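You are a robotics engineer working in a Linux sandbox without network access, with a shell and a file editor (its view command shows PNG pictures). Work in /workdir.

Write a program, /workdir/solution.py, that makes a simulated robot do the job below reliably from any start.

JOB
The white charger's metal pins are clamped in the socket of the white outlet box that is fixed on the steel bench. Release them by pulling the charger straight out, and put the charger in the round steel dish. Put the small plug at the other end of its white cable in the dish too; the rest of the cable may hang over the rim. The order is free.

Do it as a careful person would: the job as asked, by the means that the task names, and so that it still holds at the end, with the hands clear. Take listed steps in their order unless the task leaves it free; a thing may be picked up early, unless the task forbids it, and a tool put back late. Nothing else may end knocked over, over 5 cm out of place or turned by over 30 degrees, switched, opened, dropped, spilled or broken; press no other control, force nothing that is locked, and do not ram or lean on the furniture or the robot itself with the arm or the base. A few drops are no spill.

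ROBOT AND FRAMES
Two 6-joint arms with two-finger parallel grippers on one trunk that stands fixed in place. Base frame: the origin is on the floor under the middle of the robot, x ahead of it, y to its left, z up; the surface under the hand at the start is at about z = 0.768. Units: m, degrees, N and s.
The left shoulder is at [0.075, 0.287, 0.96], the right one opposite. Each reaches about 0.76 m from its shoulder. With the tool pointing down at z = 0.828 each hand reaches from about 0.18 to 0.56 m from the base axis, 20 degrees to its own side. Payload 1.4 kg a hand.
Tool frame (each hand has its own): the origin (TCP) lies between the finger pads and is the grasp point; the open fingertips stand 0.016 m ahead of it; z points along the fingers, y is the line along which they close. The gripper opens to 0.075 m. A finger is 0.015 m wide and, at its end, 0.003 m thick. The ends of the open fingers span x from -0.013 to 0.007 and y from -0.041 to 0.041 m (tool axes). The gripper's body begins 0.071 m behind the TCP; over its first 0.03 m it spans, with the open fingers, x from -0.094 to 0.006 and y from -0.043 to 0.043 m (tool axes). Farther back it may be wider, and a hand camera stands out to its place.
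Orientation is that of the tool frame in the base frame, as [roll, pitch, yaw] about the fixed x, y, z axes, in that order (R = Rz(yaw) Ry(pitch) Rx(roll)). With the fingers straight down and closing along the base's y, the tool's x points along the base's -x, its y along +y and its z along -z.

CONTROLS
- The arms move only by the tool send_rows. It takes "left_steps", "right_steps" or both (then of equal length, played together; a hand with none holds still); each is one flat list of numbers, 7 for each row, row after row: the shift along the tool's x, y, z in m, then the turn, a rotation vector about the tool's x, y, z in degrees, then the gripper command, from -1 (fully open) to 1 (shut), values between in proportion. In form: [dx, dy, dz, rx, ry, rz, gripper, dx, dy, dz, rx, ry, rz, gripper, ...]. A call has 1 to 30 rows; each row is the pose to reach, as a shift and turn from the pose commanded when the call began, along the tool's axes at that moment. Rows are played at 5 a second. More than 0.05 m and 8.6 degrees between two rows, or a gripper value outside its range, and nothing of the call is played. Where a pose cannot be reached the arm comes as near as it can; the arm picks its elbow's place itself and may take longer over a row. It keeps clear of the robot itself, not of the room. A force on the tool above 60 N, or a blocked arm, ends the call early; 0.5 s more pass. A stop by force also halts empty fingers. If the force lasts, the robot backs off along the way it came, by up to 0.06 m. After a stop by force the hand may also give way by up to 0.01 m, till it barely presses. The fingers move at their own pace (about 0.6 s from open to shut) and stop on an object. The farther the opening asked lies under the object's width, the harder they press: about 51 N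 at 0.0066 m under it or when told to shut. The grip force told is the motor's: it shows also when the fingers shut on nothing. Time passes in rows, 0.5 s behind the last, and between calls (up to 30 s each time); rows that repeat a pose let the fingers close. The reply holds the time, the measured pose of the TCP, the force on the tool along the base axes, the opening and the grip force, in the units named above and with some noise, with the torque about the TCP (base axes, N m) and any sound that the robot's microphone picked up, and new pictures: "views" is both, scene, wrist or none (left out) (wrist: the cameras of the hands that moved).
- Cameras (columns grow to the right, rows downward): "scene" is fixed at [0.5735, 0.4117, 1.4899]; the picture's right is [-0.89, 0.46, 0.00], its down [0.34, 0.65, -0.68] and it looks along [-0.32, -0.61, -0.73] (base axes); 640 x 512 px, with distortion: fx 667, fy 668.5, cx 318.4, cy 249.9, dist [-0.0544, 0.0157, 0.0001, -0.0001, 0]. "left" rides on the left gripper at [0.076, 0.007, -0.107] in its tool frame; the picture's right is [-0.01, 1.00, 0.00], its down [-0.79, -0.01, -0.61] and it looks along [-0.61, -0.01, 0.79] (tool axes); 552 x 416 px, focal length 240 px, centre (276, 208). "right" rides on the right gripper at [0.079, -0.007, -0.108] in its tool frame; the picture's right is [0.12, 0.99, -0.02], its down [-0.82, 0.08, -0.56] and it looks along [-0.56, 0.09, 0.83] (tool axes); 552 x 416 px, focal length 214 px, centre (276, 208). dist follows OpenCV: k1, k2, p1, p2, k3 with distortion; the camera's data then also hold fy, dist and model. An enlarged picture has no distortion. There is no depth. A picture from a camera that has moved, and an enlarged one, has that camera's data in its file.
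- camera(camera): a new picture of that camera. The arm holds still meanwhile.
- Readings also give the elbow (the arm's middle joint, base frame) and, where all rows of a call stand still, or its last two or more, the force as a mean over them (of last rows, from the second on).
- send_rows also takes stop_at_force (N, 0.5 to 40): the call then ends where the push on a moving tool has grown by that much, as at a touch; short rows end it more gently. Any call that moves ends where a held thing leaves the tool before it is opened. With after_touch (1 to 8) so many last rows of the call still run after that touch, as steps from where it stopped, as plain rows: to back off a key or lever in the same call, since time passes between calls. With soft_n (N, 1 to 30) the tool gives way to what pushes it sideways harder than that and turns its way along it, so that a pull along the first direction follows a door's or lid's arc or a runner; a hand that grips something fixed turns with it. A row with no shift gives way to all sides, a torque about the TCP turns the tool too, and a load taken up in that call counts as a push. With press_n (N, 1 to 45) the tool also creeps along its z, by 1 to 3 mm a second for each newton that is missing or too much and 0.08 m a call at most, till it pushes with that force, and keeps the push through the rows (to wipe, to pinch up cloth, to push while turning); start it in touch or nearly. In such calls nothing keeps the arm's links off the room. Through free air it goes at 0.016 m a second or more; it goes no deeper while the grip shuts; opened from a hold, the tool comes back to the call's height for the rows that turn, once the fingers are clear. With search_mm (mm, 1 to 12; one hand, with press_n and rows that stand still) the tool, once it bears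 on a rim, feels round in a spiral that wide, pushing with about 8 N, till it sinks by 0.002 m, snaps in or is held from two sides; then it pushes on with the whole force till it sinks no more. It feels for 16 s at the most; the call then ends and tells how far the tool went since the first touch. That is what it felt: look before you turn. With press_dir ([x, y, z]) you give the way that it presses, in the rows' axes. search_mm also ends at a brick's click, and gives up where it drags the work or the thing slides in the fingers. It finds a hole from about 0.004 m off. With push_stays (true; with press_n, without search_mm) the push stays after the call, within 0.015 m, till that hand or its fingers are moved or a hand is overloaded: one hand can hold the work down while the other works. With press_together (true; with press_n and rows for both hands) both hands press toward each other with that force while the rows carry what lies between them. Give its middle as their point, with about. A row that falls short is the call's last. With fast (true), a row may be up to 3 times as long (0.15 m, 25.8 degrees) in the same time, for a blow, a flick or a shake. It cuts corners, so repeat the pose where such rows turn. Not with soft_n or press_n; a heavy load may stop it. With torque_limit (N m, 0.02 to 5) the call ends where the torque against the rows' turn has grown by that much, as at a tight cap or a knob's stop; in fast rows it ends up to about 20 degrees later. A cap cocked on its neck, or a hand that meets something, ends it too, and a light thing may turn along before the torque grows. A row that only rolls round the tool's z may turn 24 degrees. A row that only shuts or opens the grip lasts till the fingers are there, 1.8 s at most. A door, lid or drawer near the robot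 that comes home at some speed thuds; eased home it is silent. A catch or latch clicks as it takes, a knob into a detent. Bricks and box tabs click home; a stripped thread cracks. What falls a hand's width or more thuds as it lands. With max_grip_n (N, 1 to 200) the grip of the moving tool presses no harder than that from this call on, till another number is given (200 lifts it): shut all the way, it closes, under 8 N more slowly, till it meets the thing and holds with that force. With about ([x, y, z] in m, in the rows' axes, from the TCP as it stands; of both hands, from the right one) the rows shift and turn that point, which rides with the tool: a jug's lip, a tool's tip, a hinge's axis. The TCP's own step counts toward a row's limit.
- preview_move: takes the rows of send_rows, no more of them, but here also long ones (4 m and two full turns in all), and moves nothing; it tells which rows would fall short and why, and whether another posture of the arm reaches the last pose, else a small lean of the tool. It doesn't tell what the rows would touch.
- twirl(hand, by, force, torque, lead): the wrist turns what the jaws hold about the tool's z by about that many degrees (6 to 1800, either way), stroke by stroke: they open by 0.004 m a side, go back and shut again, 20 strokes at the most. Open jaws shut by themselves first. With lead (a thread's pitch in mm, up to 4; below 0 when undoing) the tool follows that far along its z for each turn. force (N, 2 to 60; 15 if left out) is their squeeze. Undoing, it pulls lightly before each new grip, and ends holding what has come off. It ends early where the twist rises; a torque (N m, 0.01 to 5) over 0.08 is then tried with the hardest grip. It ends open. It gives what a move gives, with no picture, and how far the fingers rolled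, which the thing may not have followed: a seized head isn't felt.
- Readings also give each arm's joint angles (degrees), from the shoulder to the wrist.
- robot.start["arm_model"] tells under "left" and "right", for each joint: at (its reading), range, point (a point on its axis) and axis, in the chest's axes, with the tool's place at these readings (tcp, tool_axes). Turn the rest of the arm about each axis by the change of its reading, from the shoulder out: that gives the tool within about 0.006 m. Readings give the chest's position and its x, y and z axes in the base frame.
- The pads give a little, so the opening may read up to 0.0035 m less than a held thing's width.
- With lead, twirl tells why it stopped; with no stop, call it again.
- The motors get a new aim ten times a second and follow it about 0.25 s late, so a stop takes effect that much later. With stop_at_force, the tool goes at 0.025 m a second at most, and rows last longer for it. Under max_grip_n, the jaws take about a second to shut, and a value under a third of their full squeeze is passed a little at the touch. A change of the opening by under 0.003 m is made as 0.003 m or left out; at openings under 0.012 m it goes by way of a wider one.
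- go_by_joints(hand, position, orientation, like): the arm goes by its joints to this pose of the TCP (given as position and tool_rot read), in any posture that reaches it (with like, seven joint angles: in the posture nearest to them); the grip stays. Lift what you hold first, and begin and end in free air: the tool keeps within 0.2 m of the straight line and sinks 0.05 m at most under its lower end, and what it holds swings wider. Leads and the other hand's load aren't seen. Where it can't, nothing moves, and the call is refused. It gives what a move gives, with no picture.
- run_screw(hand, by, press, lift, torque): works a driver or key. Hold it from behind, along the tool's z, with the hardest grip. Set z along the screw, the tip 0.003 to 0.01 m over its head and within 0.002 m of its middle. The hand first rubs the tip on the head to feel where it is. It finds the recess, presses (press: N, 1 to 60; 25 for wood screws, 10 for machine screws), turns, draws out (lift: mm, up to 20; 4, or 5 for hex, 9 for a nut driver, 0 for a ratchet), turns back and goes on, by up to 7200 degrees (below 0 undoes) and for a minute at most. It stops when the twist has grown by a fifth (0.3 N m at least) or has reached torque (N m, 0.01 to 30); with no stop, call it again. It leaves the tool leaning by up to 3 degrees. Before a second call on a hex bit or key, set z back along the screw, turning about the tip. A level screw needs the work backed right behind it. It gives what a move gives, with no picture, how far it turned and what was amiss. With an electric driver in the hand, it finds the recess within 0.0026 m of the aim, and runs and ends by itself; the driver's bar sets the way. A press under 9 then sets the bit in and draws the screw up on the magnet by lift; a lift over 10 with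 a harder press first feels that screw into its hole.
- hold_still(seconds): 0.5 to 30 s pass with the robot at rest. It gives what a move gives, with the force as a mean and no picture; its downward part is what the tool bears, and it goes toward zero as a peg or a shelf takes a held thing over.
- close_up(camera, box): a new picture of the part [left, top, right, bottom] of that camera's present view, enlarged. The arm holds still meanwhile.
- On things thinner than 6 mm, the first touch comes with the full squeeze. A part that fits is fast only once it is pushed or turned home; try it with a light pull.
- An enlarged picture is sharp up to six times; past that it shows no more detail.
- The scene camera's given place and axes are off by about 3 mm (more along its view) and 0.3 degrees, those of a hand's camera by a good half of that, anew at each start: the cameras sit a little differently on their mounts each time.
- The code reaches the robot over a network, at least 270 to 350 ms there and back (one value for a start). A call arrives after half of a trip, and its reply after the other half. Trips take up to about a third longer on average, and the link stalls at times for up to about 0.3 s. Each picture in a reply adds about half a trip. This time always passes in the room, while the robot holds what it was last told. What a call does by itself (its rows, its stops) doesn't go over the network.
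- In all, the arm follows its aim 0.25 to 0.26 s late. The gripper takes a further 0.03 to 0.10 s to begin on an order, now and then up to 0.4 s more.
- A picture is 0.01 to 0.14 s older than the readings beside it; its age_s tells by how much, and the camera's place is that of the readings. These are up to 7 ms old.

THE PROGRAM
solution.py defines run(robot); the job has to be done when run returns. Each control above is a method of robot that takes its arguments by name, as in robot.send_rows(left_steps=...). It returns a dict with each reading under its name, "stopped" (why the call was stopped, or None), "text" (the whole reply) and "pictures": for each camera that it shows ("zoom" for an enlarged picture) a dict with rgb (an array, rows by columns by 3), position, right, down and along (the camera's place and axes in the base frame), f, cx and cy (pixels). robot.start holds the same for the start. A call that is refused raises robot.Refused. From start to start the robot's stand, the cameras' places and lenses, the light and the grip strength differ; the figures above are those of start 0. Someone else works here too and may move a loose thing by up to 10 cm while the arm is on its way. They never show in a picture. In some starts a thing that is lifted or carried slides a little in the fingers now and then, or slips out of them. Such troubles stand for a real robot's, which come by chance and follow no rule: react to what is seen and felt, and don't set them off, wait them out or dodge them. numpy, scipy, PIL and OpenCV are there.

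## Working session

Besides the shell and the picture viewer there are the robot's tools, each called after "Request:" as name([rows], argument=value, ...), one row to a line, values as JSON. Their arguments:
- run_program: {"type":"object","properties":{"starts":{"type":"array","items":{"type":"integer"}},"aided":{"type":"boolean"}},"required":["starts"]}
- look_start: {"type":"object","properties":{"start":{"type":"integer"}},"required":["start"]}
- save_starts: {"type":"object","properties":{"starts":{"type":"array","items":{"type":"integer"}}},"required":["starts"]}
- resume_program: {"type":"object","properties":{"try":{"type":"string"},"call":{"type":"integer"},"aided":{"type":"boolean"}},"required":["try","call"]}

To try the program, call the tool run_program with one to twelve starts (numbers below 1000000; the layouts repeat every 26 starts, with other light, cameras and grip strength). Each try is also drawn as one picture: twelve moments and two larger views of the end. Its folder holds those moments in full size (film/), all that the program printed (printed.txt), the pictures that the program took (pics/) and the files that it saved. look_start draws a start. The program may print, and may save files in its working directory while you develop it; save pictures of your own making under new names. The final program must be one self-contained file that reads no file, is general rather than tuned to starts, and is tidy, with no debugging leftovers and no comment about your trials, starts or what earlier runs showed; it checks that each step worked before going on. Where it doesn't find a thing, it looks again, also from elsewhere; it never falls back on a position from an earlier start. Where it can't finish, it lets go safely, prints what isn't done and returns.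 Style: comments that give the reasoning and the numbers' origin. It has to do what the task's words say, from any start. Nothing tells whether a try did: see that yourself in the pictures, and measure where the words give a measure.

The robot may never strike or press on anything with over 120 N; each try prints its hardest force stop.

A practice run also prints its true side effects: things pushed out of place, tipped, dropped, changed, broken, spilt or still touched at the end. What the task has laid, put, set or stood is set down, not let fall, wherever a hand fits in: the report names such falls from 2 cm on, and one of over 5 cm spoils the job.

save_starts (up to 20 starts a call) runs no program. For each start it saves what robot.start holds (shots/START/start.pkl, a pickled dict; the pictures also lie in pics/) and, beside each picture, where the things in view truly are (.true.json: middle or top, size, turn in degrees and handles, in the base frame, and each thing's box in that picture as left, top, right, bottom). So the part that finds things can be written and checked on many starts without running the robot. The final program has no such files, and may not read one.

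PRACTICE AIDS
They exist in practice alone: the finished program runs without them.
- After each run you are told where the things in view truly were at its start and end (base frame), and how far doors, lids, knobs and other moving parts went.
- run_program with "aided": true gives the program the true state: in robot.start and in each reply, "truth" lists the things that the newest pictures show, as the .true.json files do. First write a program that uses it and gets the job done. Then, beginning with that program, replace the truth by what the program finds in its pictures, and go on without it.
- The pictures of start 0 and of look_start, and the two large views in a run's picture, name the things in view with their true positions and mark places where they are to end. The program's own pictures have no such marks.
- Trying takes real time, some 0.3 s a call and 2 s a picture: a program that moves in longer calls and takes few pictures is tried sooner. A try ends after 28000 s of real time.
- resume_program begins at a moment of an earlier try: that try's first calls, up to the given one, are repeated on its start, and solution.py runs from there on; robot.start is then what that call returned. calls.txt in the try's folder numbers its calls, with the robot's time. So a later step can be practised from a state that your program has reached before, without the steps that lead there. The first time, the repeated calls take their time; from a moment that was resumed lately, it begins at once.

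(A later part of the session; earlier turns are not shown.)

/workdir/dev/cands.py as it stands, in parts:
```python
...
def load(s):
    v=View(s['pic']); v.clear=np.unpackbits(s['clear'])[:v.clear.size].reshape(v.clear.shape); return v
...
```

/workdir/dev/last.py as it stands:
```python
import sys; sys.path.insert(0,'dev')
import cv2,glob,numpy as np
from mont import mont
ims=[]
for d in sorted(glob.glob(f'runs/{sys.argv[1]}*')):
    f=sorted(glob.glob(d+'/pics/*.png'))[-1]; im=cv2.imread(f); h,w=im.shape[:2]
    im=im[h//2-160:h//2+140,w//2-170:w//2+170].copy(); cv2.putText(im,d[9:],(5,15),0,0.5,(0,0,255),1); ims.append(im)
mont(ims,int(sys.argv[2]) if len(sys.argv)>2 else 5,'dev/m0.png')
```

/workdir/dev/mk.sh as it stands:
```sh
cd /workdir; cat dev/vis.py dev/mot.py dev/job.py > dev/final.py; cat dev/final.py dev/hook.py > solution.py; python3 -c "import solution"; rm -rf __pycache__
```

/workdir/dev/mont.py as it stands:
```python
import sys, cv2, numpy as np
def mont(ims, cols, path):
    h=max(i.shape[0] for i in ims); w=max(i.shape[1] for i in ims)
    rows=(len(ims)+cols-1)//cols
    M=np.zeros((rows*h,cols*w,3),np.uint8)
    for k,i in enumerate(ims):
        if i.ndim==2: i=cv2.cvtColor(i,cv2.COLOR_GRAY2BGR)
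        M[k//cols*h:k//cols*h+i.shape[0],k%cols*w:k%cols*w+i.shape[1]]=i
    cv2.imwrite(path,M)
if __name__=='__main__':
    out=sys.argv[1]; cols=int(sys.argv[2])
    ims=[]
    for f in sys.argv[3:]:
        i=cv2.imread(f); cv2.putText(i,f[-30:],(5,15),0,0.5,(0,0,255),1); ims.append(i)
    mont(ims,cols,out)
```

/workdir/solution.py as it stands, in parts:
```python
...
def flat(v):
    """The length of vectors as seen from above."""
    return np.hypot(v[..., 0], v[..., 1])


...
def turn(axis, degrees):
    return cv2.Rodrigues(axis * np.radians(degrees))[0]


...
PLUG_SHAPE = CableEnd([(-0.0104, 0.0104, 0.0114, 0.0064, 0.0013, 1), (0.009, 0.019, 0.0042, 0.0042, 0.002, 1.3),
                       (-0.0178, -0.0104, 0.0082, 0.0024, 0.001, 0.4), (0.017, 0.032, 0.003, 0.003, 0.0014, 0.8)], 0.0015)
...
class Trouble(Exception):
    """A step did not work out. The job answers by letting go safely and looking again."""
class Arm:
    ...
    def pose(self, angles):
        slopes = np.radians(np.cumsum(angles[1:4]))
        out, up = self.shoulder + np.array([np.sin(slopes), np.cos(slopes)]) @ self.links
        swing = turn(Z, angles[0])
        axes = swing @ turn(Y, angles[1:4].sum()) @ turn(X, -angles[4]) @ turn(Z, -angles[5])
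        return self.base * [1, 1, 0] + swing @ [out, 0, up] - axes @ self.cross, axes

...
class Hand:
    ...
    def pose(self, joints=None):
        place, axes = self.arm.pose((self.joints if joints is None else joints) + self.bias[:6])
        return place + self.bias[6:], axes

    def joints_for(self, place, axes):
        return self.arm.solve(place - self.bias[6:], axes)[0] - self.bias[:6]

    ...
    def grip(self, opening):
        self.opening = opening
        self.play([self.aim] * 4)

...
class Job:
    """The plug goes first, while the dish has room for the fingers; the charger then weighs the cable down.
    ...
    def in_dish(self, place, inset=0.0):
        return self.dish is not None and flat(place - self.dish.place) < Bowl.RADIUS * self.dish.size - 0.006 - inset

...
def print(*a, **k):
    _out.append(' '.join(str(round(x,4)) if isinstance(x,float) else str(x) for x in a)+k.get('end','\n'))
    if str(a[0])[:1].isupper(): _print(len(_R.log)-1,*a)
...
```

View /workdir/dev/m0.png

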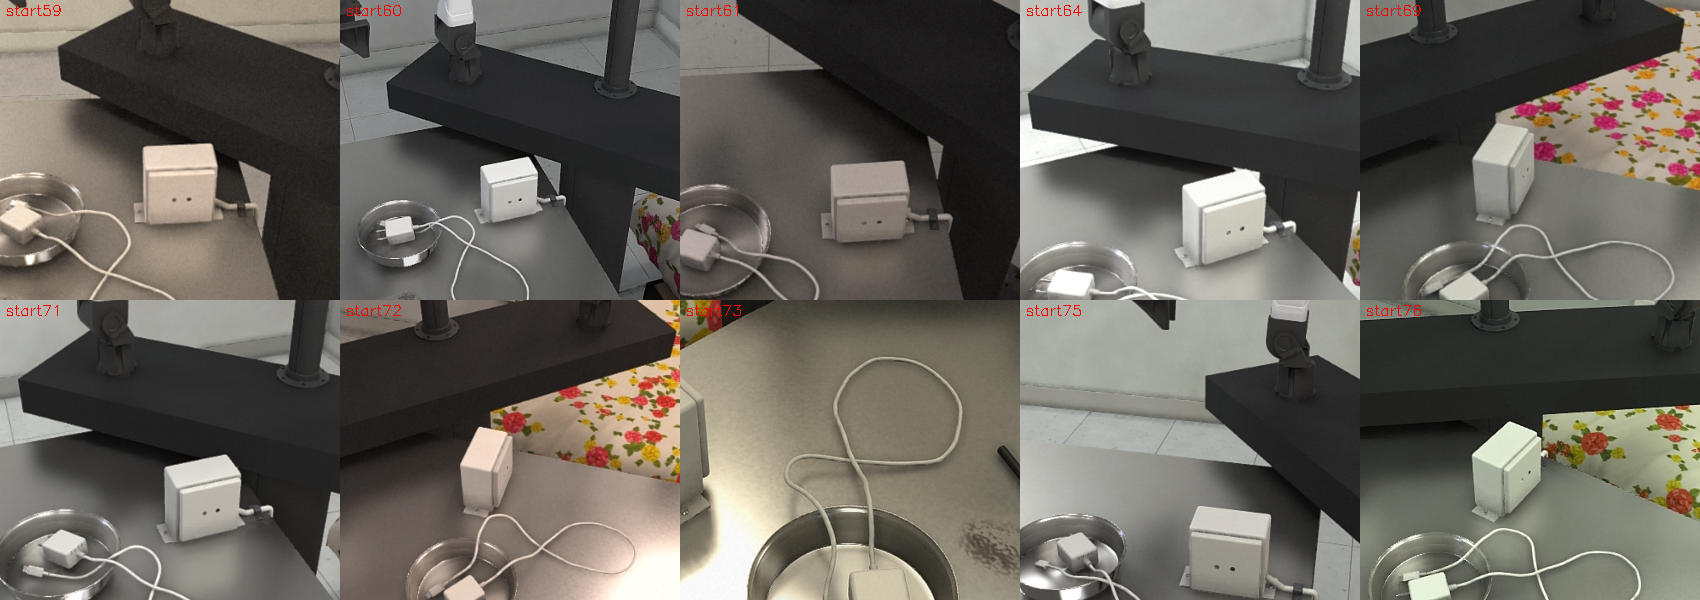

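Request:
run_program(starts=[1046,1050,1053,1054,1055,1056,1058,1062,1065,1043,1051,1061])

```text
start 1046: the program ran to its end; ended at 192 s after 99 calls; force stops 0; side effects: none; picture: runs/019_start1046/film.png
truly, at the start (base frame, m): white charger middle [0.451, 0.439, 0.828], turned 128.0 degrees; steel parts dish middle [0.559, 0.263, 0.798], turned 128.0 degrees; charging plug middle [0.623, 0.433, 0.779], turned -178.0 degrees; spray button middle [0.563, -0.169, 0.9], slid to -0.0 (shut 0.0, open 0.005); screen cleaner bottle middle [0.563, -0.169, 0.831], turned 139.0 degrees
truly, at the end (base frame, m): white charger middle [0.577, 0.255, 0.806], turned -179.0 degrees; steel parts dish middle [0.56, 0.261, 0.798], turned 129.0 degrees; charging plug middle [0.541, 0.232, 0.796], turned 173.0 degrees; white charging lead middle [0.574, 0.394, 0.793]; spray button middle [0.563, -0.169, 0.9], slid to -0.0 (shut 0.0, open 0.005); screen cleaner bottle middle [0.563, -0.169, 0.831], turned 139.0 degrees
truly, parts that move: spray button slides from 0 (shut) to 5 (open) mm: -0 at the start, -0 to -0 on the way, -0 at the end
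cpu 46

start 1050: the program ran to its end; ended at 179 s after 97 calls; force stops 0; side effects: none; picture: runs/019_start1050/film.png
truly, at the start (base frame, m): white charger middle [0.476, 0.419, 0.822], turned 97.0 degrees; steel parts dish middle [0.476, 0.212, 0.793], turned 97.0 degrees; charging plug middle [0.54, 0.295, 0.774], turned -110.0 degrees; spray button middle [0.238, -0.173, 0.894], slid to -0.0 (shut 0.0, open 0.005); screen cleaner bottle middle [0.238, -0.173, 0.825], turned 48.0 degrees; magnifying glass middle [0.591, -0.109, 0.78], turned -153.0 degrees; microfibre cloth middle [0.65, -0.482, 0.773], its own corners [[0.833, -0.631, 0.774], [0.799, -0.309, 0.775], [0.477, -0.338, 0.773], [0.512, -0.659, 0.776]], 100% lying open; blue phone back cover middle [0.716, -0.175, 0.774], turned 136.0 degrees; broken orange pick middle [0.653, -0.001, 0.771], turned 63.0 degrees; new phone battery middle [0.736, -0.052, 0.772], turned 105.0 degrees
truly, at the end (base frame, m): white charger middle [0.454, 0.212, 0.799], turned 158.0 degrees; steel parts dish middle [0.476, 0.212, 0.793], turned 97.0 degrees; charging plug middle [0.51, 0.202, 0.791], turned -150.0 degrees; spray button middle [0.238, -0.173, 0.894], slid to -0.0 (shut 0.0, open 0.005); screen cleaner bottle middle [0.238, -0.173, 0.825], turned 48.0 degrees; white charging lead middle [0.553, 0.347, 0.786]
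truly, parts that move: spray button slides from 0 (shut) to 5 (open) mm: -0 at the start, -0 to -0 on the way, -0 at the end
cpu 42

start 1053: the program ran to its end; ended at 149 s after 84 calls; force stops 0; side effects: none; picture: runs/019_start1053/film.png
truly, at the start (base frame, m): white charger middle [0.549, 0.3, 0.828], turned 92.0 degrees; steel parts dish middle [0.531, 0.095, 0.797], turned 92.0 degrees; charging plug middle [0.647, 0.162, 0.779], turned 175.0 degrees; spray button middle [0.272, -0.233, 0.899], slid to -0.0 (shut 0.0, open 0.005); screen cleaner bottle middle [0.272, -0.233, 0.831], turned 85.0 degrees; magnifying glass middle [0.596, -0.188, 0.785], turned -127.0 degrees
truly, at the end (base frame, m): white charger middle [0.545, 0.079, 0.804], turned 152.0 degrees; steel parts dish middle [0.531, 0.094, 0.797], turned 92.0 degrees; charging plug middle [0.502, 0.09, 0.796], turned 145.0 degrees; spray button middle [0.272, -0.233, 0.899], slid to -0.0 (shut 0.0, open 0.005); screen cleaner bottle middle [0.272, -0.233, 0.831], turned 85.0 degrees
truly, parts that move: spray button slides from 0 (shut) to 5 (open) mm: -0 at the start, -0 to -0 on the way, -0 at the end
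cpu 29

start 1054: the program ran to its end; ended at 173 s after 89 calls; force stops 0; side effects: none; picture: runs/019_start1054/film.png
truly, at the start (base frame, m): white charger middle [0.41, -0.114, 0.827], turned -140.0 degrees; steel parts dish middle [0.581, 0.001, 0.796], turned -140.0 degrees; charging plug middle [0.441, 0.074, 0.779], turned -2.0 degrees; white charging lead middle [0.317, 0.006, 0.781]; black pry stick middle [0.41, 0.26, 0.778], turned -153.0 degrees; small dust brush middle [0.499, 0.13, 0.779], turned 86.0 degrees; blue opening pick middle [0.495, 0.247, 0.776], turned -122.0 degrees; green phone middle [0.427, 0.435, 0.782], turned 128.0 degrees; white sim card middle [0.547, 0.367, 0.776], turned -74.0 degrees; yellow sim card middle [0.577, 0.372, 0.776], turned -155.0 degrees; screwdriver swivel cap middle [0.203, 0.502, 0.782], turned to -0.0 degrees (shut 0.0, open 360.0); new phone battery middle [0.612, 0.352, 0.778], turned -104.0 degrees
truly, at the end (base frame, m): white charger middle [0.581, -0.023, 0.806], turned -130.0 degrees; steel parts dish middle [0.582, 0.001, 0.796], turned -140.0 degrees; charging plug middle [0.604, 0.024, 0.793], turned -14.0 degrees; screwdriver swivel cap middle [0.203, 0.502, 0.782], turned to -0.0 degrees (shut 0.0, open 360.0); precision screwdriver middle [0.211, 0.556, 0.782], turned -8.0 degrees; rear frame middle [0.287, 0.595, 0.784], turned -143.0 degrees; opened phone middle [0.287, 0.595, 0.781], turned -143.0 degrees; green phone middle [0.427, 0.435, 0.782], turned 128.0 degrees; table mat middle [0.376, 0.544, 0.776], turned -140.0 degrees; black pry stick middle [0.41, 0.26, 0.778], turned -153.0 degrees; white sim card middle [0.547, 0.367, 0.776], turned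 -74.0 degrees; blue opening pick middle [0.495, 0.247, 0.776], turned -122.0 degrees; yellow sim card middle [0.577, 0.372, 0.776], turned -155.0 degrees; black glasses middle [0.562, 0.624, 0.796], turned -96.0 degrees; new phone battery middle [0.612, 0.352, 0.778], turned -104.0 degrees; black glasses left arm middle [0.566, 0.619, 0.784], turned to -0.0 degrees (shut 0.0, open 84.0)
truly, parts that move: screwdriver swivel cap turns from 0 (shut) to 360 (open) degrees: -0 at the start, -0 to -0 on the way, -0 at the end; black glasses left arm turns from 0 (shut) to 84 (open) degrees: -0 at the start, -0 to -0 on the way, -0 at the end; spray button slides from 0 (shut) to 5 (open) mm: -0 at the start, -0 to -0 on the way, -0 at the end
cpu 31

start 1055: the program ran to its end; ended at 247 s after 130 calls; force stops 0; side effects: none; picture: runs/019_start1055/film.png
truly, at the start (base frame, m): white charger middle [0.468, -0.038, 0.812], turned -130.0 degrees; steel parts dish middle [0.618, 0.103, 0.78], turned -130.0 degrees; charging plug middle [0.458, 0.164, 0.764], turned -60.0 degrees; white charging lead middle [0.35, 0.069, 0.766]; small dust brush middle [0.526, 0.266, 0.764], turned 88.0 degrees; black pry stick middle [0.481, 0.365, 0.763], turned -131.0 degrees; blue opening pick middle [0.561, 0.334, 0.761], turned -73.0 degrees; yellow sim card middle [0.551, 0.374, 0.761], turned 171.0 degrees; green phone middle [0.392, 0.505, 0.767], turned 138.0 degrees
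truly, at the end (base frame, m): white charger middle [0.62, 0.105, 0.788], turned -110.0 degrees; steel parts dish middle [0.618, 0.103, 0.78], turned -130.0 degrees; charging plug middle [0.637, 0.138, 0.78], turned -84.0 degrees; precision screwdriver middle [0.159, 0.588, 0.767], turned 1.0 degrees; green phone middle [0.392, 0.505, 0.767], turned 138.0 degrees; table mat middle [0.324, 0.604, 0.761], turned -130.0 degrees; rear frame middle [0.228, 0.639, 0.769], turned -133.0 degrees; opened phone middle [0.228, 0.639, 0.766], turned -133.0 degrees; black pry stick middle [0.481, 0.365, 0.763], turned -131.0 degrees; yellow sim card middle [0.551, 0.374, 0.761], turned 171.0 degrees; small dust brush middle [0.526, 0.266, 0.764], turned 88.0 degrees; blue opening pick middle [0.561, 0.334, 0.761], turned -73.0 degrees; new phone battery middle [0.588, 0.512, 0.762], turned -134.0 degrees; white charging lead middle [0.466, 0.126, 0.774]; black glasses middle [0.494, 0.714, 0.781], turned -86.0 degrees; white sim card middle [0.614, 0.42, 0.761], turned -154.0 degrees
truly, parts that move: spray button slides from 0 (shut) to 5 (open) mm: -0 at the start, -0 to -0 on the way, -0 at the end
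cpu 43

start 1056: the program ran to its end; ended at 240 s after 126 calls; force stops 0; side effects: none; picture: runs/019_start1056/film.png
truly, at the start (base frame, m): 
truly, at the end (base frame, m): 
cpu 46

start 1058: the program ran to its end; ended at 237 s after 127 calls; force stops 0; side effects: none; picture: runs/019_start1058/film.png
truly, at the start (base frame, m): white charger middle [0.412, -0.021, 0.824], turned -130.0 degrees; steel parts dish middle [0.561, 0.122, 0.792], turned -130.0 degrees; charging plug middle [0.438, 0.169, 0.775], turned -28.0 degrees; white charging lead middle [0.313, 0.09, 0.778]; small dust brush middle [0.418, 0.249, 0.776], turned 25.0 degrees; black pry stick middle [0.399, 0.334, 0.775], turned -131.0 degrees; blue opening pick middle [0.515, 0.339, 0.772], turned -57.0 degrees; yellow sim card middle [0.497, 0.428, 0.772], turned 166.0 degrees; green phone middle [0.333, 0.522, 0.779], turned 138.0 degrees
truly, at the end (base frame, m): white charger middle [0.57, 0.104, 0.799], turned -94.0 degrees; steel parts dish middle [0.562, 0.122, 0.792], turned -130.0 degrees; charging plug middle [0.552, 0.155, 0.791], turned -32.0 degrees; green phone middle [0.333, 0.522, 0.779], turned 138.0 degrees; black pry stick middle [0.399, 0.334, 0.775], turned -131.0 degrees; table mat middle [0.264, 0.62, 0.773], turned -130.0 degrees; rear frame middle [0.168, 0.655, 0.78], turned -133.0 degrees; opened phone middle [0.168, 0.655, 0.777], turned -133.0 degrees; small dust brush middle [0.418, 0.249, 0.776], turned 25.0 degrees; yellow sim card middle [0.497, 0.428, 0.772], turned 166.0 degrees; white sim card middle [0.496, 0.527, 0.772], turned -69.0 degrees; blue opening pick middle [0.515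, 0.339, 0.772], turned -57.0 degrees; new phone battery middle [0.565, 0.478, 0.773], turned -173.0 degrees; black glasses middle [0.433, 0.732, 0.793], turned -86.0 degrees; black glasses left arm middle [0.438, 0.728, 0.78], turned to -0.0 degrees (shut 0.0, open 84.0); broken orange pick middle [0.59, 0.407, 0.772], turned 132.0 degrees
truly, parts that move: spray button slides from 0 (shut) to 5 (open) mm: -0 at the start, -0 to -0 on the way, -0 at the end; black glasses left arm turns from 0 (shut) to 84 (open) degrees: -0 at the start, -0 to -0 on the way, -0 at the end
cpu 40

start 1062: the program ran to its end; ended at 182 s after 94 calls; force stops 0; side effects: none; picture: runs/019_start1062/film.png
truly, at the start (base frame, m): white charger middle [0.417, -0.132, 0.813], turned -141.0 degrees; steel parts dish middle [0.591, -0.022, 0.781], turned -141.0 degrees; charging plug middle [0.431, -0.051, 0.765], turned -1.0 degrees; white charging lead middle [0.367, -0.025, 0.767]; black pry stick middle [0.457, 0.199, 0.764], turned -124.0 degrees; small dust brush middle [0.496, 0.134, 0.765], turned 61.0 degrees
truly, at the end (base frame, m): white charger middle [0.597, -0.037, 0.79], turned -138.0 degrees; steel parts dish middle [0.591, -0.021, 0.781], turned -141.0 degrees; charging plug middle [0.616, 0.006, 0.777], turned -5.0 degrees; table mat middle [0.399, 0.526, 0.762], turned -141.0 degrees; green phone middle [0.447, 0.416, 0.768], turned 127.0 degrees; black pry stick middle [0.457, 0.199, 0.764], turned -124.0 degrees; white sim card middle [0.584, 0.352, 0.762], turned -151.0 degrees; yellow sim card middle [0.584, 0.287, 0.762], turned 175.0 degrees
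truly, parts that move: spray button slides from 0 (shut) to 5 (open) mm: -0 at the start, -0 to -0 on the way, -0 at the end
cpu 33

start 1065: the program ran to its end; ended at 167 s after 86 calls; force stops 0; side effects: none; picture: runs/019_start1065/film.png
truly, at the start (base frame, m): white charger middle [0.333, 0.036, 0.82], turned 140.0 degrees; steel parts dish middle [0.474, -0.114, 0.788], turned 140.0 degrees; charging plug middle [0.482, -0.014, 0.772], turned -127.0 degrees; white charging lead middle [0.421, 0.148, 0.774]; black pry stick middle [0.652, 0.045, 0.772], turned 169.0 degrees; small dust brush middle [0.63, -0.004, 0.772], turned -14.0 degrees
truly, at the end (base frame, m): white charger middle [0.456, -0.128, 0.796], turned -171.0 degrees; steel parts dish middle [0.474, -0.114, 0.788], turned 140.0 degrees; charging plug middle [0.502, -0.12, 0.788], turned -160.0 degrees
truly, parts that move: spray button slides from 0 (shut) to 5 (open) mm: -0 at the start, -0 to -0 on the way, -0 at the end
cpu 30

start 1043: the program ran to its end; ended at 166 s after 89 calls; force stops 0; side effects: none; picture: runs/019_start1043/film.png
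truly, at the start (base frame, m): white charger middle [0.391, -0.016, 0.812], turned 133.0 degrees; steel parts dish middle [0.514, -0.181, 0.781], turned 133.0 degrees; charging plug middle [0.494, -0.028, 0.764], turned -179.0 degrees; white charging lead middle [0.511, 0.076, 0.767]
truly, at the end (base frame, m): white charger middle [0.529, -0.191, 0.789], turned 180.0 degrees; steel parts dish middle [0.514, -0.181, 0.781], turned 133.0 degrees; charging plug middle [0.492, -0.202, 0.78], turned 177.0 degrees
cpu 29

start 1051: the program ran to its end; ended at 183 s after 94 calls; force stops 0; side effects: none; picture: runs/019_start1051/film.png
truly, at the start (base frame, m): white charger middle [0.317, -0.057, 0.819], turned 131.0 degrees; steel parts dish middle [0.433, -0.228, 0.786], turned 131.0 degrees; charging plug middle [0.414, -0.062, 0.77], turned 174.0 degrees; white charging lead middle [0.448, 0.025, 0.773]; small dust brush middle [0.642, -0.175, 0.771], turned -64.0 degrees
truly, at the end (base frame, m): white charger middle [0.452, -0.233, 0.796], turned -171.0 degrees; steel parts dish middle [0.434, -0.228, 0.786], turned 131.0 degrees; charging plug middle [0.415, -0.247, 0.785], turned 169.0 degrees; spray button middle [0.45, -0.651, 0.89], slid to -0.0 (shut 0.0, open 0.005); screen cleaner bottle middle [0.45, -0.651, 0.822], turned -170.0 degrees; white charging lead middle [0.452, -0.094, 0.781]
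truly, parts that move: spray button slides from 0 (shut) to 5 (open) mm: -0 at the start, -0 to -0 on the way, -0 at the end
cpu 36

start 1061: the program ran to its end; ended at 221 s after 122 calls; force stops 0; side effects: none; picture: runs/019_start1061/film.png
truly, at the start (base frame, m): 
truly, at the end (base frame, m): 
cpu 40
```

```bash
cd /workdir; cp solution.py dev/sol_019.py; sed -i 's|im=im\[h//2-160:h//2+140,w//2-170:w//2+170\].copy()|im=cv2.resize(im,(375,300),interpolation=cv2.INTER_AREA)|' dev/last.py; python3 dev/last.py 019 4; grep -ho "tug [0-9]* pop set charger [0-9.]*" runs/019*/trace.txt | tr '\n' ';'; echo; grep -h "heard" runs/01[89]*/trace.txt | grep -o "heard.*" | grep -v pop; grep -h "touch_down" runs/01[89]*/trace.txt | awk '{printf "%s ", $4}'; echo; python3 - <<'E'
import glob,collections,numpy as np
D=collections.defaultdict(list)
for f in glob.glob('runs/01[3489]*/trace.txt'):
    if '013_start16' in f or '014_start21' in f: continue
    for l in open(f):
        w=l.replace('outlet box','outlet').split()
        if len(w)>5 and w[1]=='search': D[w[2],w[3],'scene' if w[4]=='scene' else 'hand'].append(0 if w[5]=='None' else float(w[5]))
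        if len(w)>3 and w[1]=='sight': D['sight',].append(float(w[3]))
for k in sorted(D): print(k,len(D[k]),sorted(D[k])[:12],np.median(D[k]))
E
```

```text
tug 26 pop set charger 2.0;tug 20 pop set charger 1.8;tug 29 pop set charger 2.0;tug 29 pop set charger 2.3;tug 20 pop set charger 0.7;tug 32 pop set charger 12.5;tug 28 pop set charger 57.4;tug 28 pop set charger 25.6;tug 25 pop set charger 34.0;tug 26 pop set charger 21.5;tug 32 pop set charger 9.1;tug 29 pop set charger 1.2;
-1.3 2.5 -2.9 5.2 8.8 0.8 3.6 7.1 6.3 1.7 2.3 -0.4 3.9 4.1 -1.8 1.5 2.8 6.5 3.9 4.6 -1.6 3.0 2.5 0.8 2.5 -0.6 1.2 1.2 0.1 -1.1 -0.7 -1.8 0.5 1.7 -2.6 6.6 6.3 5.8 5.2 6.0 4.1 1.8 0.7 3.9 8.2 8.5 2.4 4.1 3.1 4.2 2.7 3.3 1.1 2.8 5.8 2.0 6.0 1.9 2.2 4.4 -0.1 1.0 -0.7 1.8 0.9 2.8 1.5 0.3 2.9 -0.4 2.6 0.8 -2.2 4.7 2.4 -1.0 
('charger', '0.02', 'hand') 14 [0, 0.2, 0.32, 0.37, 0.38, 0.39, 0.42, 0.43, 0.47, 0.57, 0.58, 0.6] 0.425
('charger', '0.06', 'scene') 32 [0.31, 0.34, 0.35, 0.36, 0.36, 0.38, 0.43, 0.43, 0.45, 0.46, 0.47, 0.48] 0.49
('charger', '0.12', 'scene') 1 [0.44] 0.44
('charger', '0.6', 'scene') 7 [0.49, 0.55, 0.59, 0.6, 0.6, 0.61, 0.65] 0.6
('dish', '0.02', 'hand') 65 [0, 0, 0, 0, 0.32, 0.33, 0.36, 0.37, 0.39, 0.43, 0.44, 0.45] 0.54
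('dish', '0.12', 'scene') 4 [0.37, 0.4, 0.45, 0.49] 0.42500000000000004
('dish', '0.6', 'scene') 105 [0.42, 0.42, 0.44, 0.46, 0.46, 0.46, 0.46, 0.47, 0.47, 0.47, 0.47, 0.47] 0.53
('outlet', '0.6', 'scene') 32 [0.44, 0.48, 0.48, 0.5, 0.5, 0.51, 0.51, 0.51, 0.51, 0.52, 0.52, 0.52] 0.53
('plug', '0.02', 'hand') 64 [0.25, 0.26, 0.28, 0.32, 0.32, 0.32, 0.33, 0.33, 0.36, 0.37, 0.37, 0.38] 0.45
('plug', '0.06', 'hand') 9 [0.32, 0.34, 0.34, 0.34, 0.41, 0.41, 0.44, 0.46, 0.48] 0.41
('plug', '0.06', 'scene') 73 [0, 0, 0, 0, 0, 0, 0, 0.2, 0.26, 0.26, 0.28, 0.28] 0.41
('plug', '0.6', 'scene') 32 [0.4, 0.42, 0.43, 0.44, 0.44, 0.44, 0.44, 0.44, 0.45, 0.46, 0.46, 0.47] 0.48
('sight',) 115 [0.38, 0.39, 0.42, 0.42, 0.42, 0.42, 0.44, 0.44, 0.44, 0.44, 0.45, 0.45] 0.52
```

View /workdir/dev/m0.png

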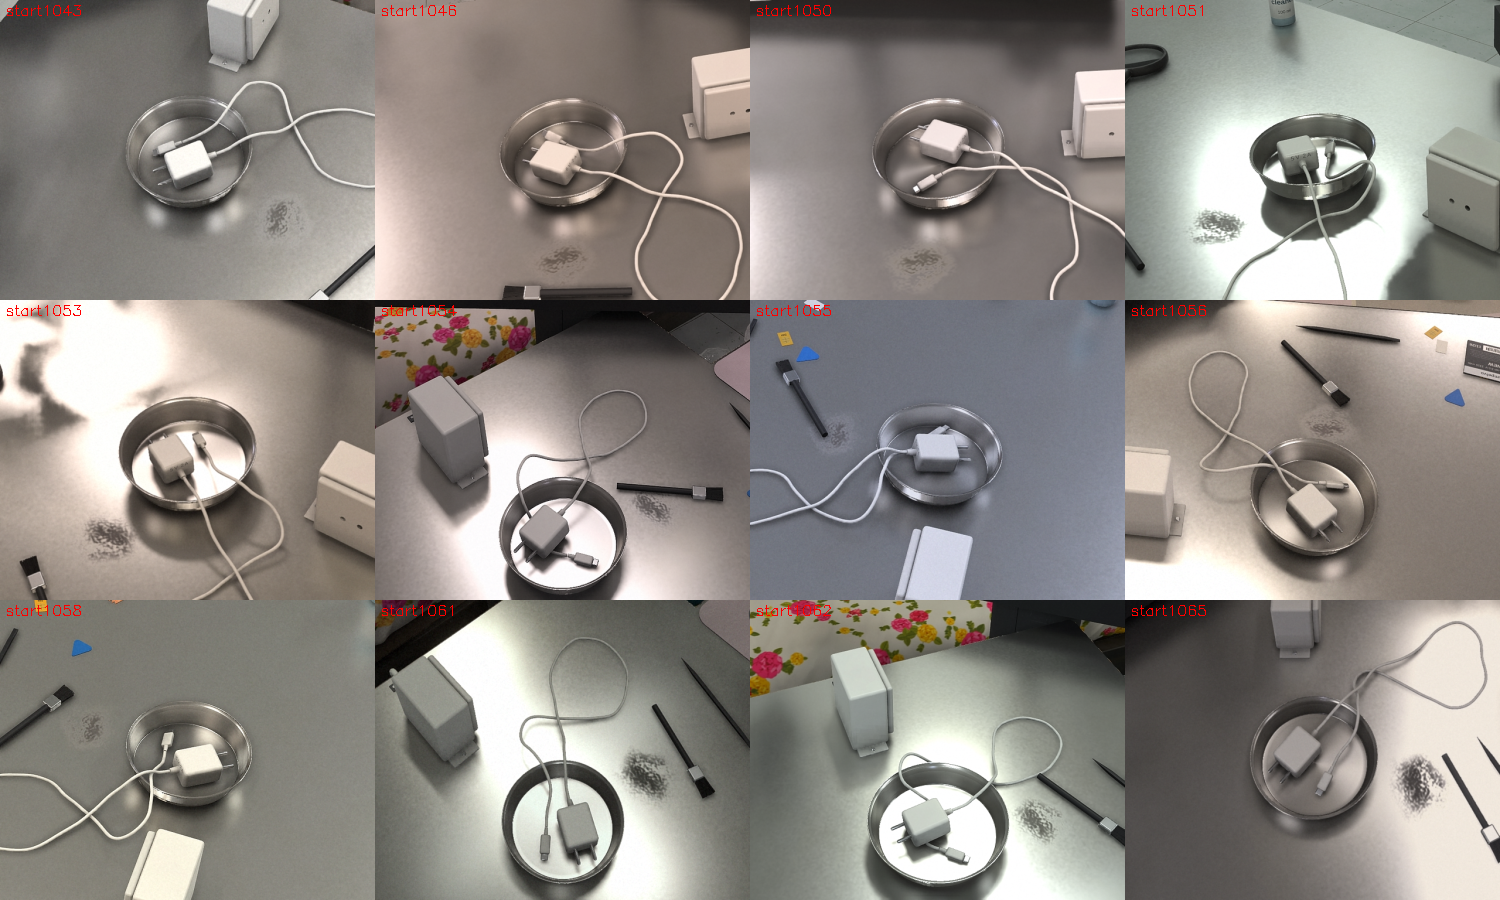

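```bash
cd /workdir && cat > dev/fault.py <<'E'

_done=set(); _rng=None
def _once(k):
    global _rng
    if _rng is None: _rng=np.random.default_rng(int(_R.start['pictures']['scene']['rgb'].sum()))
    if k in _done: return False
    _done.add(k); return True
_carry=Job.carry
def _c(s,hand,place,axes):
    name='plug' if hand.load.shape is PLUG_SHAPE else 'charger'
    if s.in_dish(place) and _once('drop'+name):
        share=_rng.uniform(0.1,0.85); p0=hand.pose()[0]
        a=hand.pose(hand.aim+share*(hand.joints_for(place,axes)-hand.aim))[1]
        _carry(s,hand,p0+share*(place-p0),a)
        hand.grip(hand.width+0.02); hand.grip(0)
        print(f'FAULT drop {name} at r {flat(hand.pose()[0]-s.dish.place):.3f} width {hand.width}')
        raise Trouble('held thing left')
    _carry(s,hand,place,axes)
Job.carry=_c
_pick=Job.pick_up
def _p(s,kind):
    if _once('move'):
        t=s.last_seen[kind]; t.place=t.place+turn(Z,_rng.uniform(0,360))@[_rng.uniform(0.03,0.1),0,0]
    return _pick(s,kind)
Job.pick_up=_p
_deliver=Job.deliver
def _d(s,hand,kind,limit):
    if 'dropplug' in _done and _once('dish'):
        s.dish.place=s.dish.place+turn(Z,_rng.uniform(0,360))@[_rng.uniform(0.03,0.08),0,0]
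    return _deliver(s,hand,kind,limit)
Job.deliver=_d
E
sh dev/mk.sh; cat dev/fault.py >> solution.py; rm -rf runs/012* runs/01[3-8]*/pics
```

```text
(no output)
```

Request:
run_program(starts=[104,107,110,114,118,122], aided=true)

```text
start 104: the program ran to its end; ended at 351 s after 177 calls; force stops 0; side effects: none; picture: runs/020_start104/film.png
truly, at the start (base frame, m): white charger middle [0.353, 0.009, 0.82], turned 133.0 degrees; steel parts dish middle [0.476, -0.157, 0.788], turned 133.0 degrees; charging plug middle [0.511, 0.012, 0.771], turned -126.0 degrees; white charging lead middle [0.462, 0.132, 0.774]; small dust brush middle [0.638, -0.027, 0.772], turned -44.0 degrees
truly, at the end (base frame, m): white charger middle [0.497, -0.17, 0.795], turned -158.0 degrees; steel parts dish middle [0.476, -0.174, 0.788], turned 137.0 degrees; charging plug middle [0.456, -0.195, 0.787], turned -174.0 degrees; spray button middle [0.567, -0.508, 0.892], slid to -0.0 (shut 0.0, open 0.005); screen cleaner bottle middle [0.567, -0.508, 0.823], turned 117.0 degrees
truly, parts that move: spray button slides from 0 (shut) to 5 (open) mm: -0 at the start, -0 to -0 on the way, -0 at the end
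14 With the plug: it is no longer where it was.
38 FAULT drop plug at r 0.076 width 0.0
38 With the plug: held thing left.
116 FAULT drop charger at r 0.076 width 0.0376
116 With the charger: held thing left.
cpu 82
177 END charger r 21 dz 7 tilt 89; ng plug r 29 dz -1 tilt 84;

start 107: the program ran to its end; ended at 166 s after 79 calls; force stops 0; side effects: white charger was let fall 3 cm into its place; charging plug was let fall 3 cm into its place; picture: runs/020_start107/film.png
truly, at the start (base frame, m): white charger middle [0.391, -0.016, 0.812], turned 133.0 degrees; steel parts dish middle [0.514, -0.181, 0.781], turned 133.0 degrees; charging plug middle [0.494, -0.028, 0.764], turned -180.0 degrees; white charging lead middle [0.511, 0.076, 0.767]
truly, at the end (base frame, m): white charger middle [0.539, -0.184, 0.792], turned 177.0 degrees; steel parts dish middle [0.514, -0.181, 0.781], turned 133.0 degrees; charging plug middle [0.491, -0.166, 0.785], turned 167.0 degrees
33 FAULT drop plug at r 0.025 width 0.0
33 With the plug: held thing left.
65 FAULT drop charger at r 0.064 width 0.0
65 With the charger: held thing left.
cpu 34
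79 END charger r 25 dz 11 tilt 76; ng plug r 27 dz 4 tilt 64;

start 110: the program ran to its end; ended at 393 s after 193 calls; force stops 0; side effects: parts dish was pushed out of place; picture: runs/020_start110/film.png
truly, at the start (base frame, m): white charger middle [0.451, 0.439, 0.828], turned 128.0 degrees; steel parts dish middle [0.559, 0.263, 0.798], turned 128.0 degrees; charging plug middle [0.623, 0.434, 0.779], turned -179.0 degrees; spray button middle [0.563, -0.169, 0.9], slid to -0.0 (shut 0.0, open 0.005); screen cleaner bottle middle [0.563, -0.169, 0.831], turned 139.0 degrees; white charging lead middle [0.597, 0.53, 0.782]
truly, at the end (base frame, m): white charger middle [0.576, 0.163, 0.808], turned 142.0 degrees; steel parts dish middle [0.559, 0.175, 0.798], turned 157.0 degrees; charging plug middle [0.537, 0.174, 0.8], turned 166.0 degrees; white charging lead middle [0.586, 0.321, 0.79]; screen cleaner bottle middle [0.563, -0.169, 0.831], turned 139.0 degrees
truly, parts that move: spray button slides from 0 (shut) to 5 (open) mm: -0 at the start, -0 to -0 on the way, -0 at the end
25 With the plug: it is no longer where it was.
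52 FAULT drop plug at r 0.087 width 0.0
52 With the plug: held thing left.
138 FAULT drop charger at r 0.155 width 0.0
138 With the charger: held thing left.
cpu 116
193 END charger r 21 dz 10 tilt 77; ng plug r 22 dz 2 tilt 62;

start 114: the program ran to its end; ended at 494 s after 233 calls; force stops 0; side effects: charger was dropped, not set down; white charger was let fall 9 cm into its place; charging plug was let fall 2 cm into its place; picture: runs/020_start114/film.png
truly, at the start (base frame, m): white charger middle [0.476, 0.419, 0.822], turned 97.0 degrees; steel parts dish middle [0.476, 0.212, 0.793], turned 97.0 degrees; charging plug middle [0.541, 0.292, 0.774], turned -113.0 degrees; spray button middle [0.238, -0.173, 0.894], slid to -0.0 (shut 0.0, open 0.005); screen cleaner bottle middle [0.238, -0.173, 0.825], turned 48.0 degrees; magnifying glass middle [0.591, -0.109, 0.78], turned -153.0 degrees; microfibre cloth middle [0.65, -0.482, 0.773], its own corners [[0.833, -0.631, 0.774], [0.799, -0.309, 0.775], [0.477, -0.338, 0.773], [0.512, -0.659, 0.776]], 100% lying open; blue phone back cover middle [0.716, -0.175, 0.774], turned 136.0 degrees; broken orange pick middle [0.653, -0.001, 0.771], turned 63.0 degrees; new phone battery middle [0.736, -0.052, 0.772], turned 105.0 degrees
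truly, at the end (base frame, m): white charger middle [0.476, 0.229, 0.807], turned -107.0 degrees; steel parts dish middle [0.475, 0.213, 0.793], turned 97.0 degrees; charging plug middle [0.509, 0.245, 0.798], turned -130.0 degrees; spray button middle [0.238, -0.173, 0.894], slid to -0.0 (shut 0.0, open 0.005); screen cleaner bottle middle [0.238, -0.173, 0.825], turned 48.0 degrees; white charging lead middle [0.553, 0.371, 0.786]
truly, parts that move: spray button slides from 0 (shut) to 5 (open) mm: -0 at the start, -0 to -0 on the way, -0 at the end
53 With the plug: it is no longer where it was.
102 FAULT drop plug at r 0.035 width 0.0
102 With the plug: held thing left.
142 FAULT drop charger at r 0.091 width 0.0
142 With the charger: held thing left.
cpu 233
233 END charger r 16 dz 14 tilt 80; ng plug r 47 dz 5 tilt 53;

start 118: the program ran to its end; ended at 330 s after 159 calls; force stops 0; side effects: none; picture: runs/020_start118/film.png
truly, at the start (base frame, m): white charger middle [0.41, -0.114, 0.827], turned -140.0 degrees; steel parts dish middle [0.581, 0.001, 0.796], turned -140.0 degrees; charging plug middle [0.44, 0.074, 0.779], turned -2.0 degrees; white charging lead middle [0.317, 0.006, 0.781]; black pry stick middle [0.41, 0.26, 0.778], turned -153.0 degrees; small dust brush middle [0.499, 0.13, 0.779], turned 86.0 degrees; blue opening pick middle [0.495, 0.247, 0.776], turned -122.0 degrees; green phone middle [0.427, 0.435, 0.782], turned 128.0 degrees; white sim card middle [0.547, 0.367, 0.776], turned -74.0 degrees; yellow sim card middle [0.577, 0.372, 0.776], turned -155.0 degrees; new phone battery middle [0.612, 0.352, 0.778], turned -104.0 degrees; screwdriver swivel cap middle [0.203, 0.502, 0.782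], turned to -0.0 degrees (shut 0.0, open 360.0)
truly, at the end (base frame, m): white charger middle [0.572, -0.012, 0.803], turned -131.0 degrees; steel parts dish middle [0.582, 0.001, 0.796], turned -140.0 degrees; charging plug middle [0.605, 0.021, 0.792], turned -1.0 degrees; screwdriver swivel cap middle [0.203, 0.502, 0.782], turned to -0.0 degrees (shut 0.0, open 360.0); rear frame middle [0.287, 0.595, 0.784], turned -143.0 degrees; opened phone middle [0.287, 0.595, 0.781], turned -143.0 degrees; green phone middle [0.427, 0.435, 0.782], turned 128.0 degrees; table mat middle [0.376, 0.544, 0.776], turned -140.0 degrees; black pry stick middle [0.41, 0.26, 0.778], turned -153.0 degrees; white sim card middle [0.547, 0.367, 0.776], turned -74.0 degrees; blue opening pick middle [0.495, 0.247, 0.776], turned -122.0 degrees; yellow sim card middle [0.577, 0.372, 0.776], turned -155.0 degrees; black glasses middle [0.562, 0.624, 0.796], turned -96.0 degrees; new phone battery middle [0.612, 0.352, 0.778], turned -104.0 degrees; black glasses left arm middle [0.566, 0.619, 0.784], turned to -0.0 degrees (shut 0.0, open 84.0); small dust brush middle [0.498, 0.13, 0.779], turned 82.0 degrees
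truly, parts that move: screwdriver swivel cap turns from 0 (shut) to 360 (open) degrees: -0 at the start, -0 to -0 on the way, -0 at the end; black glasses left arm turns from 0 (shut) to 84 (open) degrees: -0 at the start, -0 to -0 on the way, -0 at the end; spray button slides from 0 (shut) to 5 (open) mm: -0 at the start, -0 to -0 on the way, -0 at the end
10 With the plug: it is no longer where it was.
36 FAULT drop plug at r 0.094 width 0.0
36 With the plug: held thing left.
111 FAULT drop charger at r 0.188 width 0.0
111 With the charger: held thing left.
cpu 70
159 END charger r 16 dz 7 tilt 89; ng plug r 30 dz -4 tilt 90;

start 122: the program ran to its end; ended at 1865 s after 644 calls; force stops 0; side effects: none; picture: runs/020_start122/film.png
truly, at the start (base frame, m): white charger middle [0.412, -0.021, 0.824], turned -130.0 degrees; steel parts dish middle [0.561, 0.122, 0.792], turned -130.0 degrees; charging plug middle [0.438, 0.169, 0.775], turned -29.0 degrees; white charging lead middle [0.313, 0.09, 0.778]; small dust brush middle [0.418, 0.249, 0.776], turned 25.0 degrees; black pry stick middle [0.399, 0.334, 0.775], turned -131.0 degrees; blue opening pick middle [0.515, 0.339, 0.772], turned -57.0 degrees; yellow sim card middle [0.497, 0.428, 0.772], turned 166.0 degrees; green phone middle [0.333, 0.522, 0.779], turned 138.0 degrees
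truly, at the end (base frame, m): white charger middle [0.565, 0.121, 0.798], turned -101.0 degrees; steel parts dish middle [0.562, 0.122, 0.792], turned -130.0 degrees; charging plug middle [0.599, 0.155, 0.793], turned -133.0 degrees; green phone middle [0.333, 0.522, 0.779], turned 138.0 degrees; table mat middle [0.264, 0.62, 0.773], turned -130.0 degrees; black pry stick middle [0.399, 0.334, 0.775], turned -131.0 degrees; precision screwdriver middle [0.1, 0.603, 0.778], turned 2.0 degrees; rear frame middle [0.168, 0.655, 0.78], turned -133.0 degrees; yellow sim card middle [0.497, 0.428, 0.772], turned 166.0 degrees; small dust brush middle [0.418, 0.249, 0.776], turned 25.0 degrees; white sim card middle [0.496, 0.527, 0.772], turned -69.0 degrees; blue opening pick middle [0.515, 0.339, 0.772], turned -57.0 degrees; new phone battery middle [0.565, 0.478, 0.773], turned -173.0 degrees; white charging lead middle [0.463, 0.162, 0.793]; broken orange pick middle [0.59, 0.407, 0.772], turned 132.0 degrees
truly, parts that move: spray button slides from 0 (shut) to 5 (open) mm: -0 at the start, -0 to -0 on the way, -0 at the end; screwdriver swivel cap turns from 0 (shut) to 360 (open) degrees: -0 at the start, -0 to -0 on the way, -0 at the end
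11 With the plug: it is no longer where it was.
36 FAULT drop plug at r 0.102 width 0.0
36 With the plug: held thing left.
148 FAULT drop charger at r 0.150 width 0.0
148 With the charger: held thing left.
339 With the plug: nothing to touch where it was expected.
428 With the plug: a pose was out of reach.
561 With the plug: nothing to touch where it was expected.
638 With the plug: nothing to touch where it was expected.
643 Not done: the plug was not seen to lie in the dish.
cpu 1255
644 END charger r 3 dz 6 tilt 89; ng plug r 50 dz 1 tilt 100;
```

```bash
cd /workdir; for s in 110 114; do echo == $s; grep -vE "sight|search dish 0.6|^outlet" runs/020_start$s/trace.txt | sed 's/tug [0-9]* None //g; s/hd.roll.lean//' | cut -c1-95; done
```

```text
== 110
4-17 search outlet box 0.6 scene 0.59 err [-0.3 -1.9 -4.7] yaw -0 tilt 90
20-20 search plug 0.6 scene 0.44 err [-1.3  3.  -5.7] yaw 0 tilt 90
24-24 search plug 0.02 left None true [0.623, 0.434, 0.779] -179.0 tilt 90
25-25 search plug 0.12 scene 0.41 err [-1.4  3.  -5.7] yaw 0 tilt 90
With the plug: it is no longer where it was.
30-30 search plug 0.6 scene 0.41 err [-1.4  3.1 -5.7] yaw 1 tilt 90
32-32 search plug 0.02 left 0.49 err [ 1.1  2.2 -5.7] yaw 1 tilt 90
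grasp plug 6.0
36-36 search plug 0.02 left 0.43 err [ 0.6 17.4 -5.7] yaw 1 tilt 90
39 touch_down 8 10.7  [ 82.  -12.2  25.3]
47 shut left 0.0106  [ 82.  -12.1  25.2]
set plug 1.3
FAULT drop plug at r 0.087 width 0.0
With the plug: held thing left.
60-60 search plug 0.6 scene 0.41 err [-0.1  1.8 -5.7] yaw 1 tilt 90
62-62 search plug 0.02 left None true [0.583, 0.337, 0.779] 171.0 tilt 90
63-63 search plug 0.12 scene 0.3 err [ 0.   2.7 -5.7] yaw 1 tilt 90
grasp plug 7.0
66-66 search plug 0.02 left None true [0.583, 0.337, 0.779] 171.0 tilt 90
67-71 search plug 0.12 scene 0.27 err [-0.   2.1 -5.7] yaw 1 tilt 90
75 touch_down 7 11.9  [ 82.8 -11.7 -16. ]
82 shut left 0.0108  [ 82.6 -11.3 -16. ]
set plug 2.3
86-86 search dish 0.02 left None true [0.536, 0.21, 0.798] 134.0 tilt 0
87-87 search dish 0.12 scene 0.52 err [-3.6 -2.8 -6.9] yaw 0 tilt 0
set plug 2.3
89-89 search dish 0.02 left 0.58 err [-0.9  3.7 -6.7] yaw 0 tilt 0
set plug 1.0
91-91 search dish 0.02 left 0.59 err [-0.4  5.1 -6.5] yaw 0 tilt 0
94 touch_down 8 12.0  [ 80.3  -1.1 -11.3]
108-108 search plug 0.06 scene None true [0.535, 0.167, 0.8] 166.0 tilt 63
110-110 search plug 0.06 left 0.37 err [  8.2   3.9 -14.2] yaw -16 tilt 63
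124 shut left 0.0372  [38.1  0.1  4.3]
   heard 133 pop
tug 26 pop set charger 4.6
FAULT drop charger at r 0.155 width 0.0
With the charger: held thing left.
146-146 search plug 0.06 scene None true [0.537, 0.173, 0.801] 162.0 tilt 61
148-148 search plug 0.06 left 0.35 err [  6.1  -0.  -15.2] yaw -10 tilt 61
151-151 search charger 0.6 scene 0.46 err [-3.3 -1.2 -8.9] yaw 1 tilt 87
153-153 search charger 0.02 left 0.58 err [-1.8 -1.8 -8.9] yaw -1 tilt 87
grasp charger 0.0
156-156 search charger 0.02 left 0.55 err [-1.5  1.1 -8.9] yaw -0 tilt 87
159 touch_down 7 1.6  [57.3 -0.  10.2]
166 shut left 0.0389  [57.   0.2 10.1]
set charger 3.7
170-170 search dish 0.02 left 0.47 err [ 0.5  1.7 -6.4] yaw 0 tilt 0
172 touch_down 9 2.1  [50.  -5.7 15.2]
187-187 search plug 0.06 scene None true [0.537, 0.174, 0.8] 166.0 tilt 62
189-189 search plug 0.06 left 0.36 err [  4.1   0.2 -14.2] yaw -16 tilt 62
192-192 search charger 0.06 scene 0.43 err [ -4.8  -3.4 -12.4] yaw 7 tilt 77
END charger r 21 dz 10 tilt 77; ng plug r 22 dz 2 tilt 62;
== 114
4-39 search outlet box 0.6 scene 0.35 err [ 3.5  1.9 -5.2] yaw -0 tilt 90
48-48 search plug 0.6 scene 0.55 err [ 0.   3.4 -5.9] yaw -0 tilt 90
52-52 search plug 0.02 left None true [0.541, 0.292, 0.774] -113.0 tilt 90
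53-53 search plug 0.12 scene 0.53 err [ 0.1  3.4 -5.9] yaw -0 tilt 90
With the plug: it is no longer where it was.
82-82 search plug 0.6 scene 0.41 err [ 0.   3.4 -5.9] yaw 0 tilt 90
84-84 search plug 0.02 left 0.43 err [-0.9  2.1 -5.9] yaw 1 tilt 90
grasp plug 12.0
87-87 search plug 0.02 left 0.41 err [-1.3  1.6 -5.9] yaw 1 tilt 90
90 touch_down 7 6.1  [-42.3  -9.   10. ]
97 shut left 0.011  [-42.4  -8.8  10.2]
set plug 1.0
FAULT drop plug at r 0.035 width 0.0
With the plug: held thing left.
110-110 search plug 0.06 scene None true [0.503, 0.242, 0.797] -141.0 tilt 54
112-113 search plug 0.06 left None true [0.503, 0.242, 0.797] -141.0 tilt 54
115-115 search plug 0.06 left 0.33 err [  3.7  13.3 -16.4] yaw -16 tilt 54
128 shut left 0.0372  [7.1 0.5 4.2]
   heard 137 pop
tug 26 pop set charger 0.0
   heard 141 thud
FAULT drop charger at r 0.091 width 0.0
With the charger: held thing left.
174-174 search plug 0.06 scene None true [0.509, 0.245, 0.798] -130.0 tilt 53
176-177 search plug 0.06 left None true [0.509, 0.245, 0.798] -130.0 tilt 53
179-180 search plug 0.06 left None true [0.509, 0.245, 0.798] -130.0 tilt 53
183-183 search plug 0.12 left 0.35 err [ -0.9   4.8 -17.4] yaw -8 tilt 53
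186-186 search charger 0.6 scene 0.57 err [ 10.2  -0.3 -10.6] yaw -94 tilt 80
213-213 search plug 0.06 scene None true [0.509, 0.245, 0.798] -130.0 tilt 53
215-216 search plug 0.06 left None true [0.509, 0.245, 0.798] -130.0 tilt 53
218-219 search plug 0.06 left None true [0.509, 0.245, 0.798] -130.0 tilt 53
222-229 search plug 0.12 left 0.29 err [ -0.9   5.1 -17.4] yaw -7 tilt 53
232-232 search charger 0.06 scene 0.53 err [ 10.1  -0.3 -10.6] yaw -94 tilt 80
END charger r 16 dz 14 tilt 80; ng plug r 47 dz 5 tilt 53;
```

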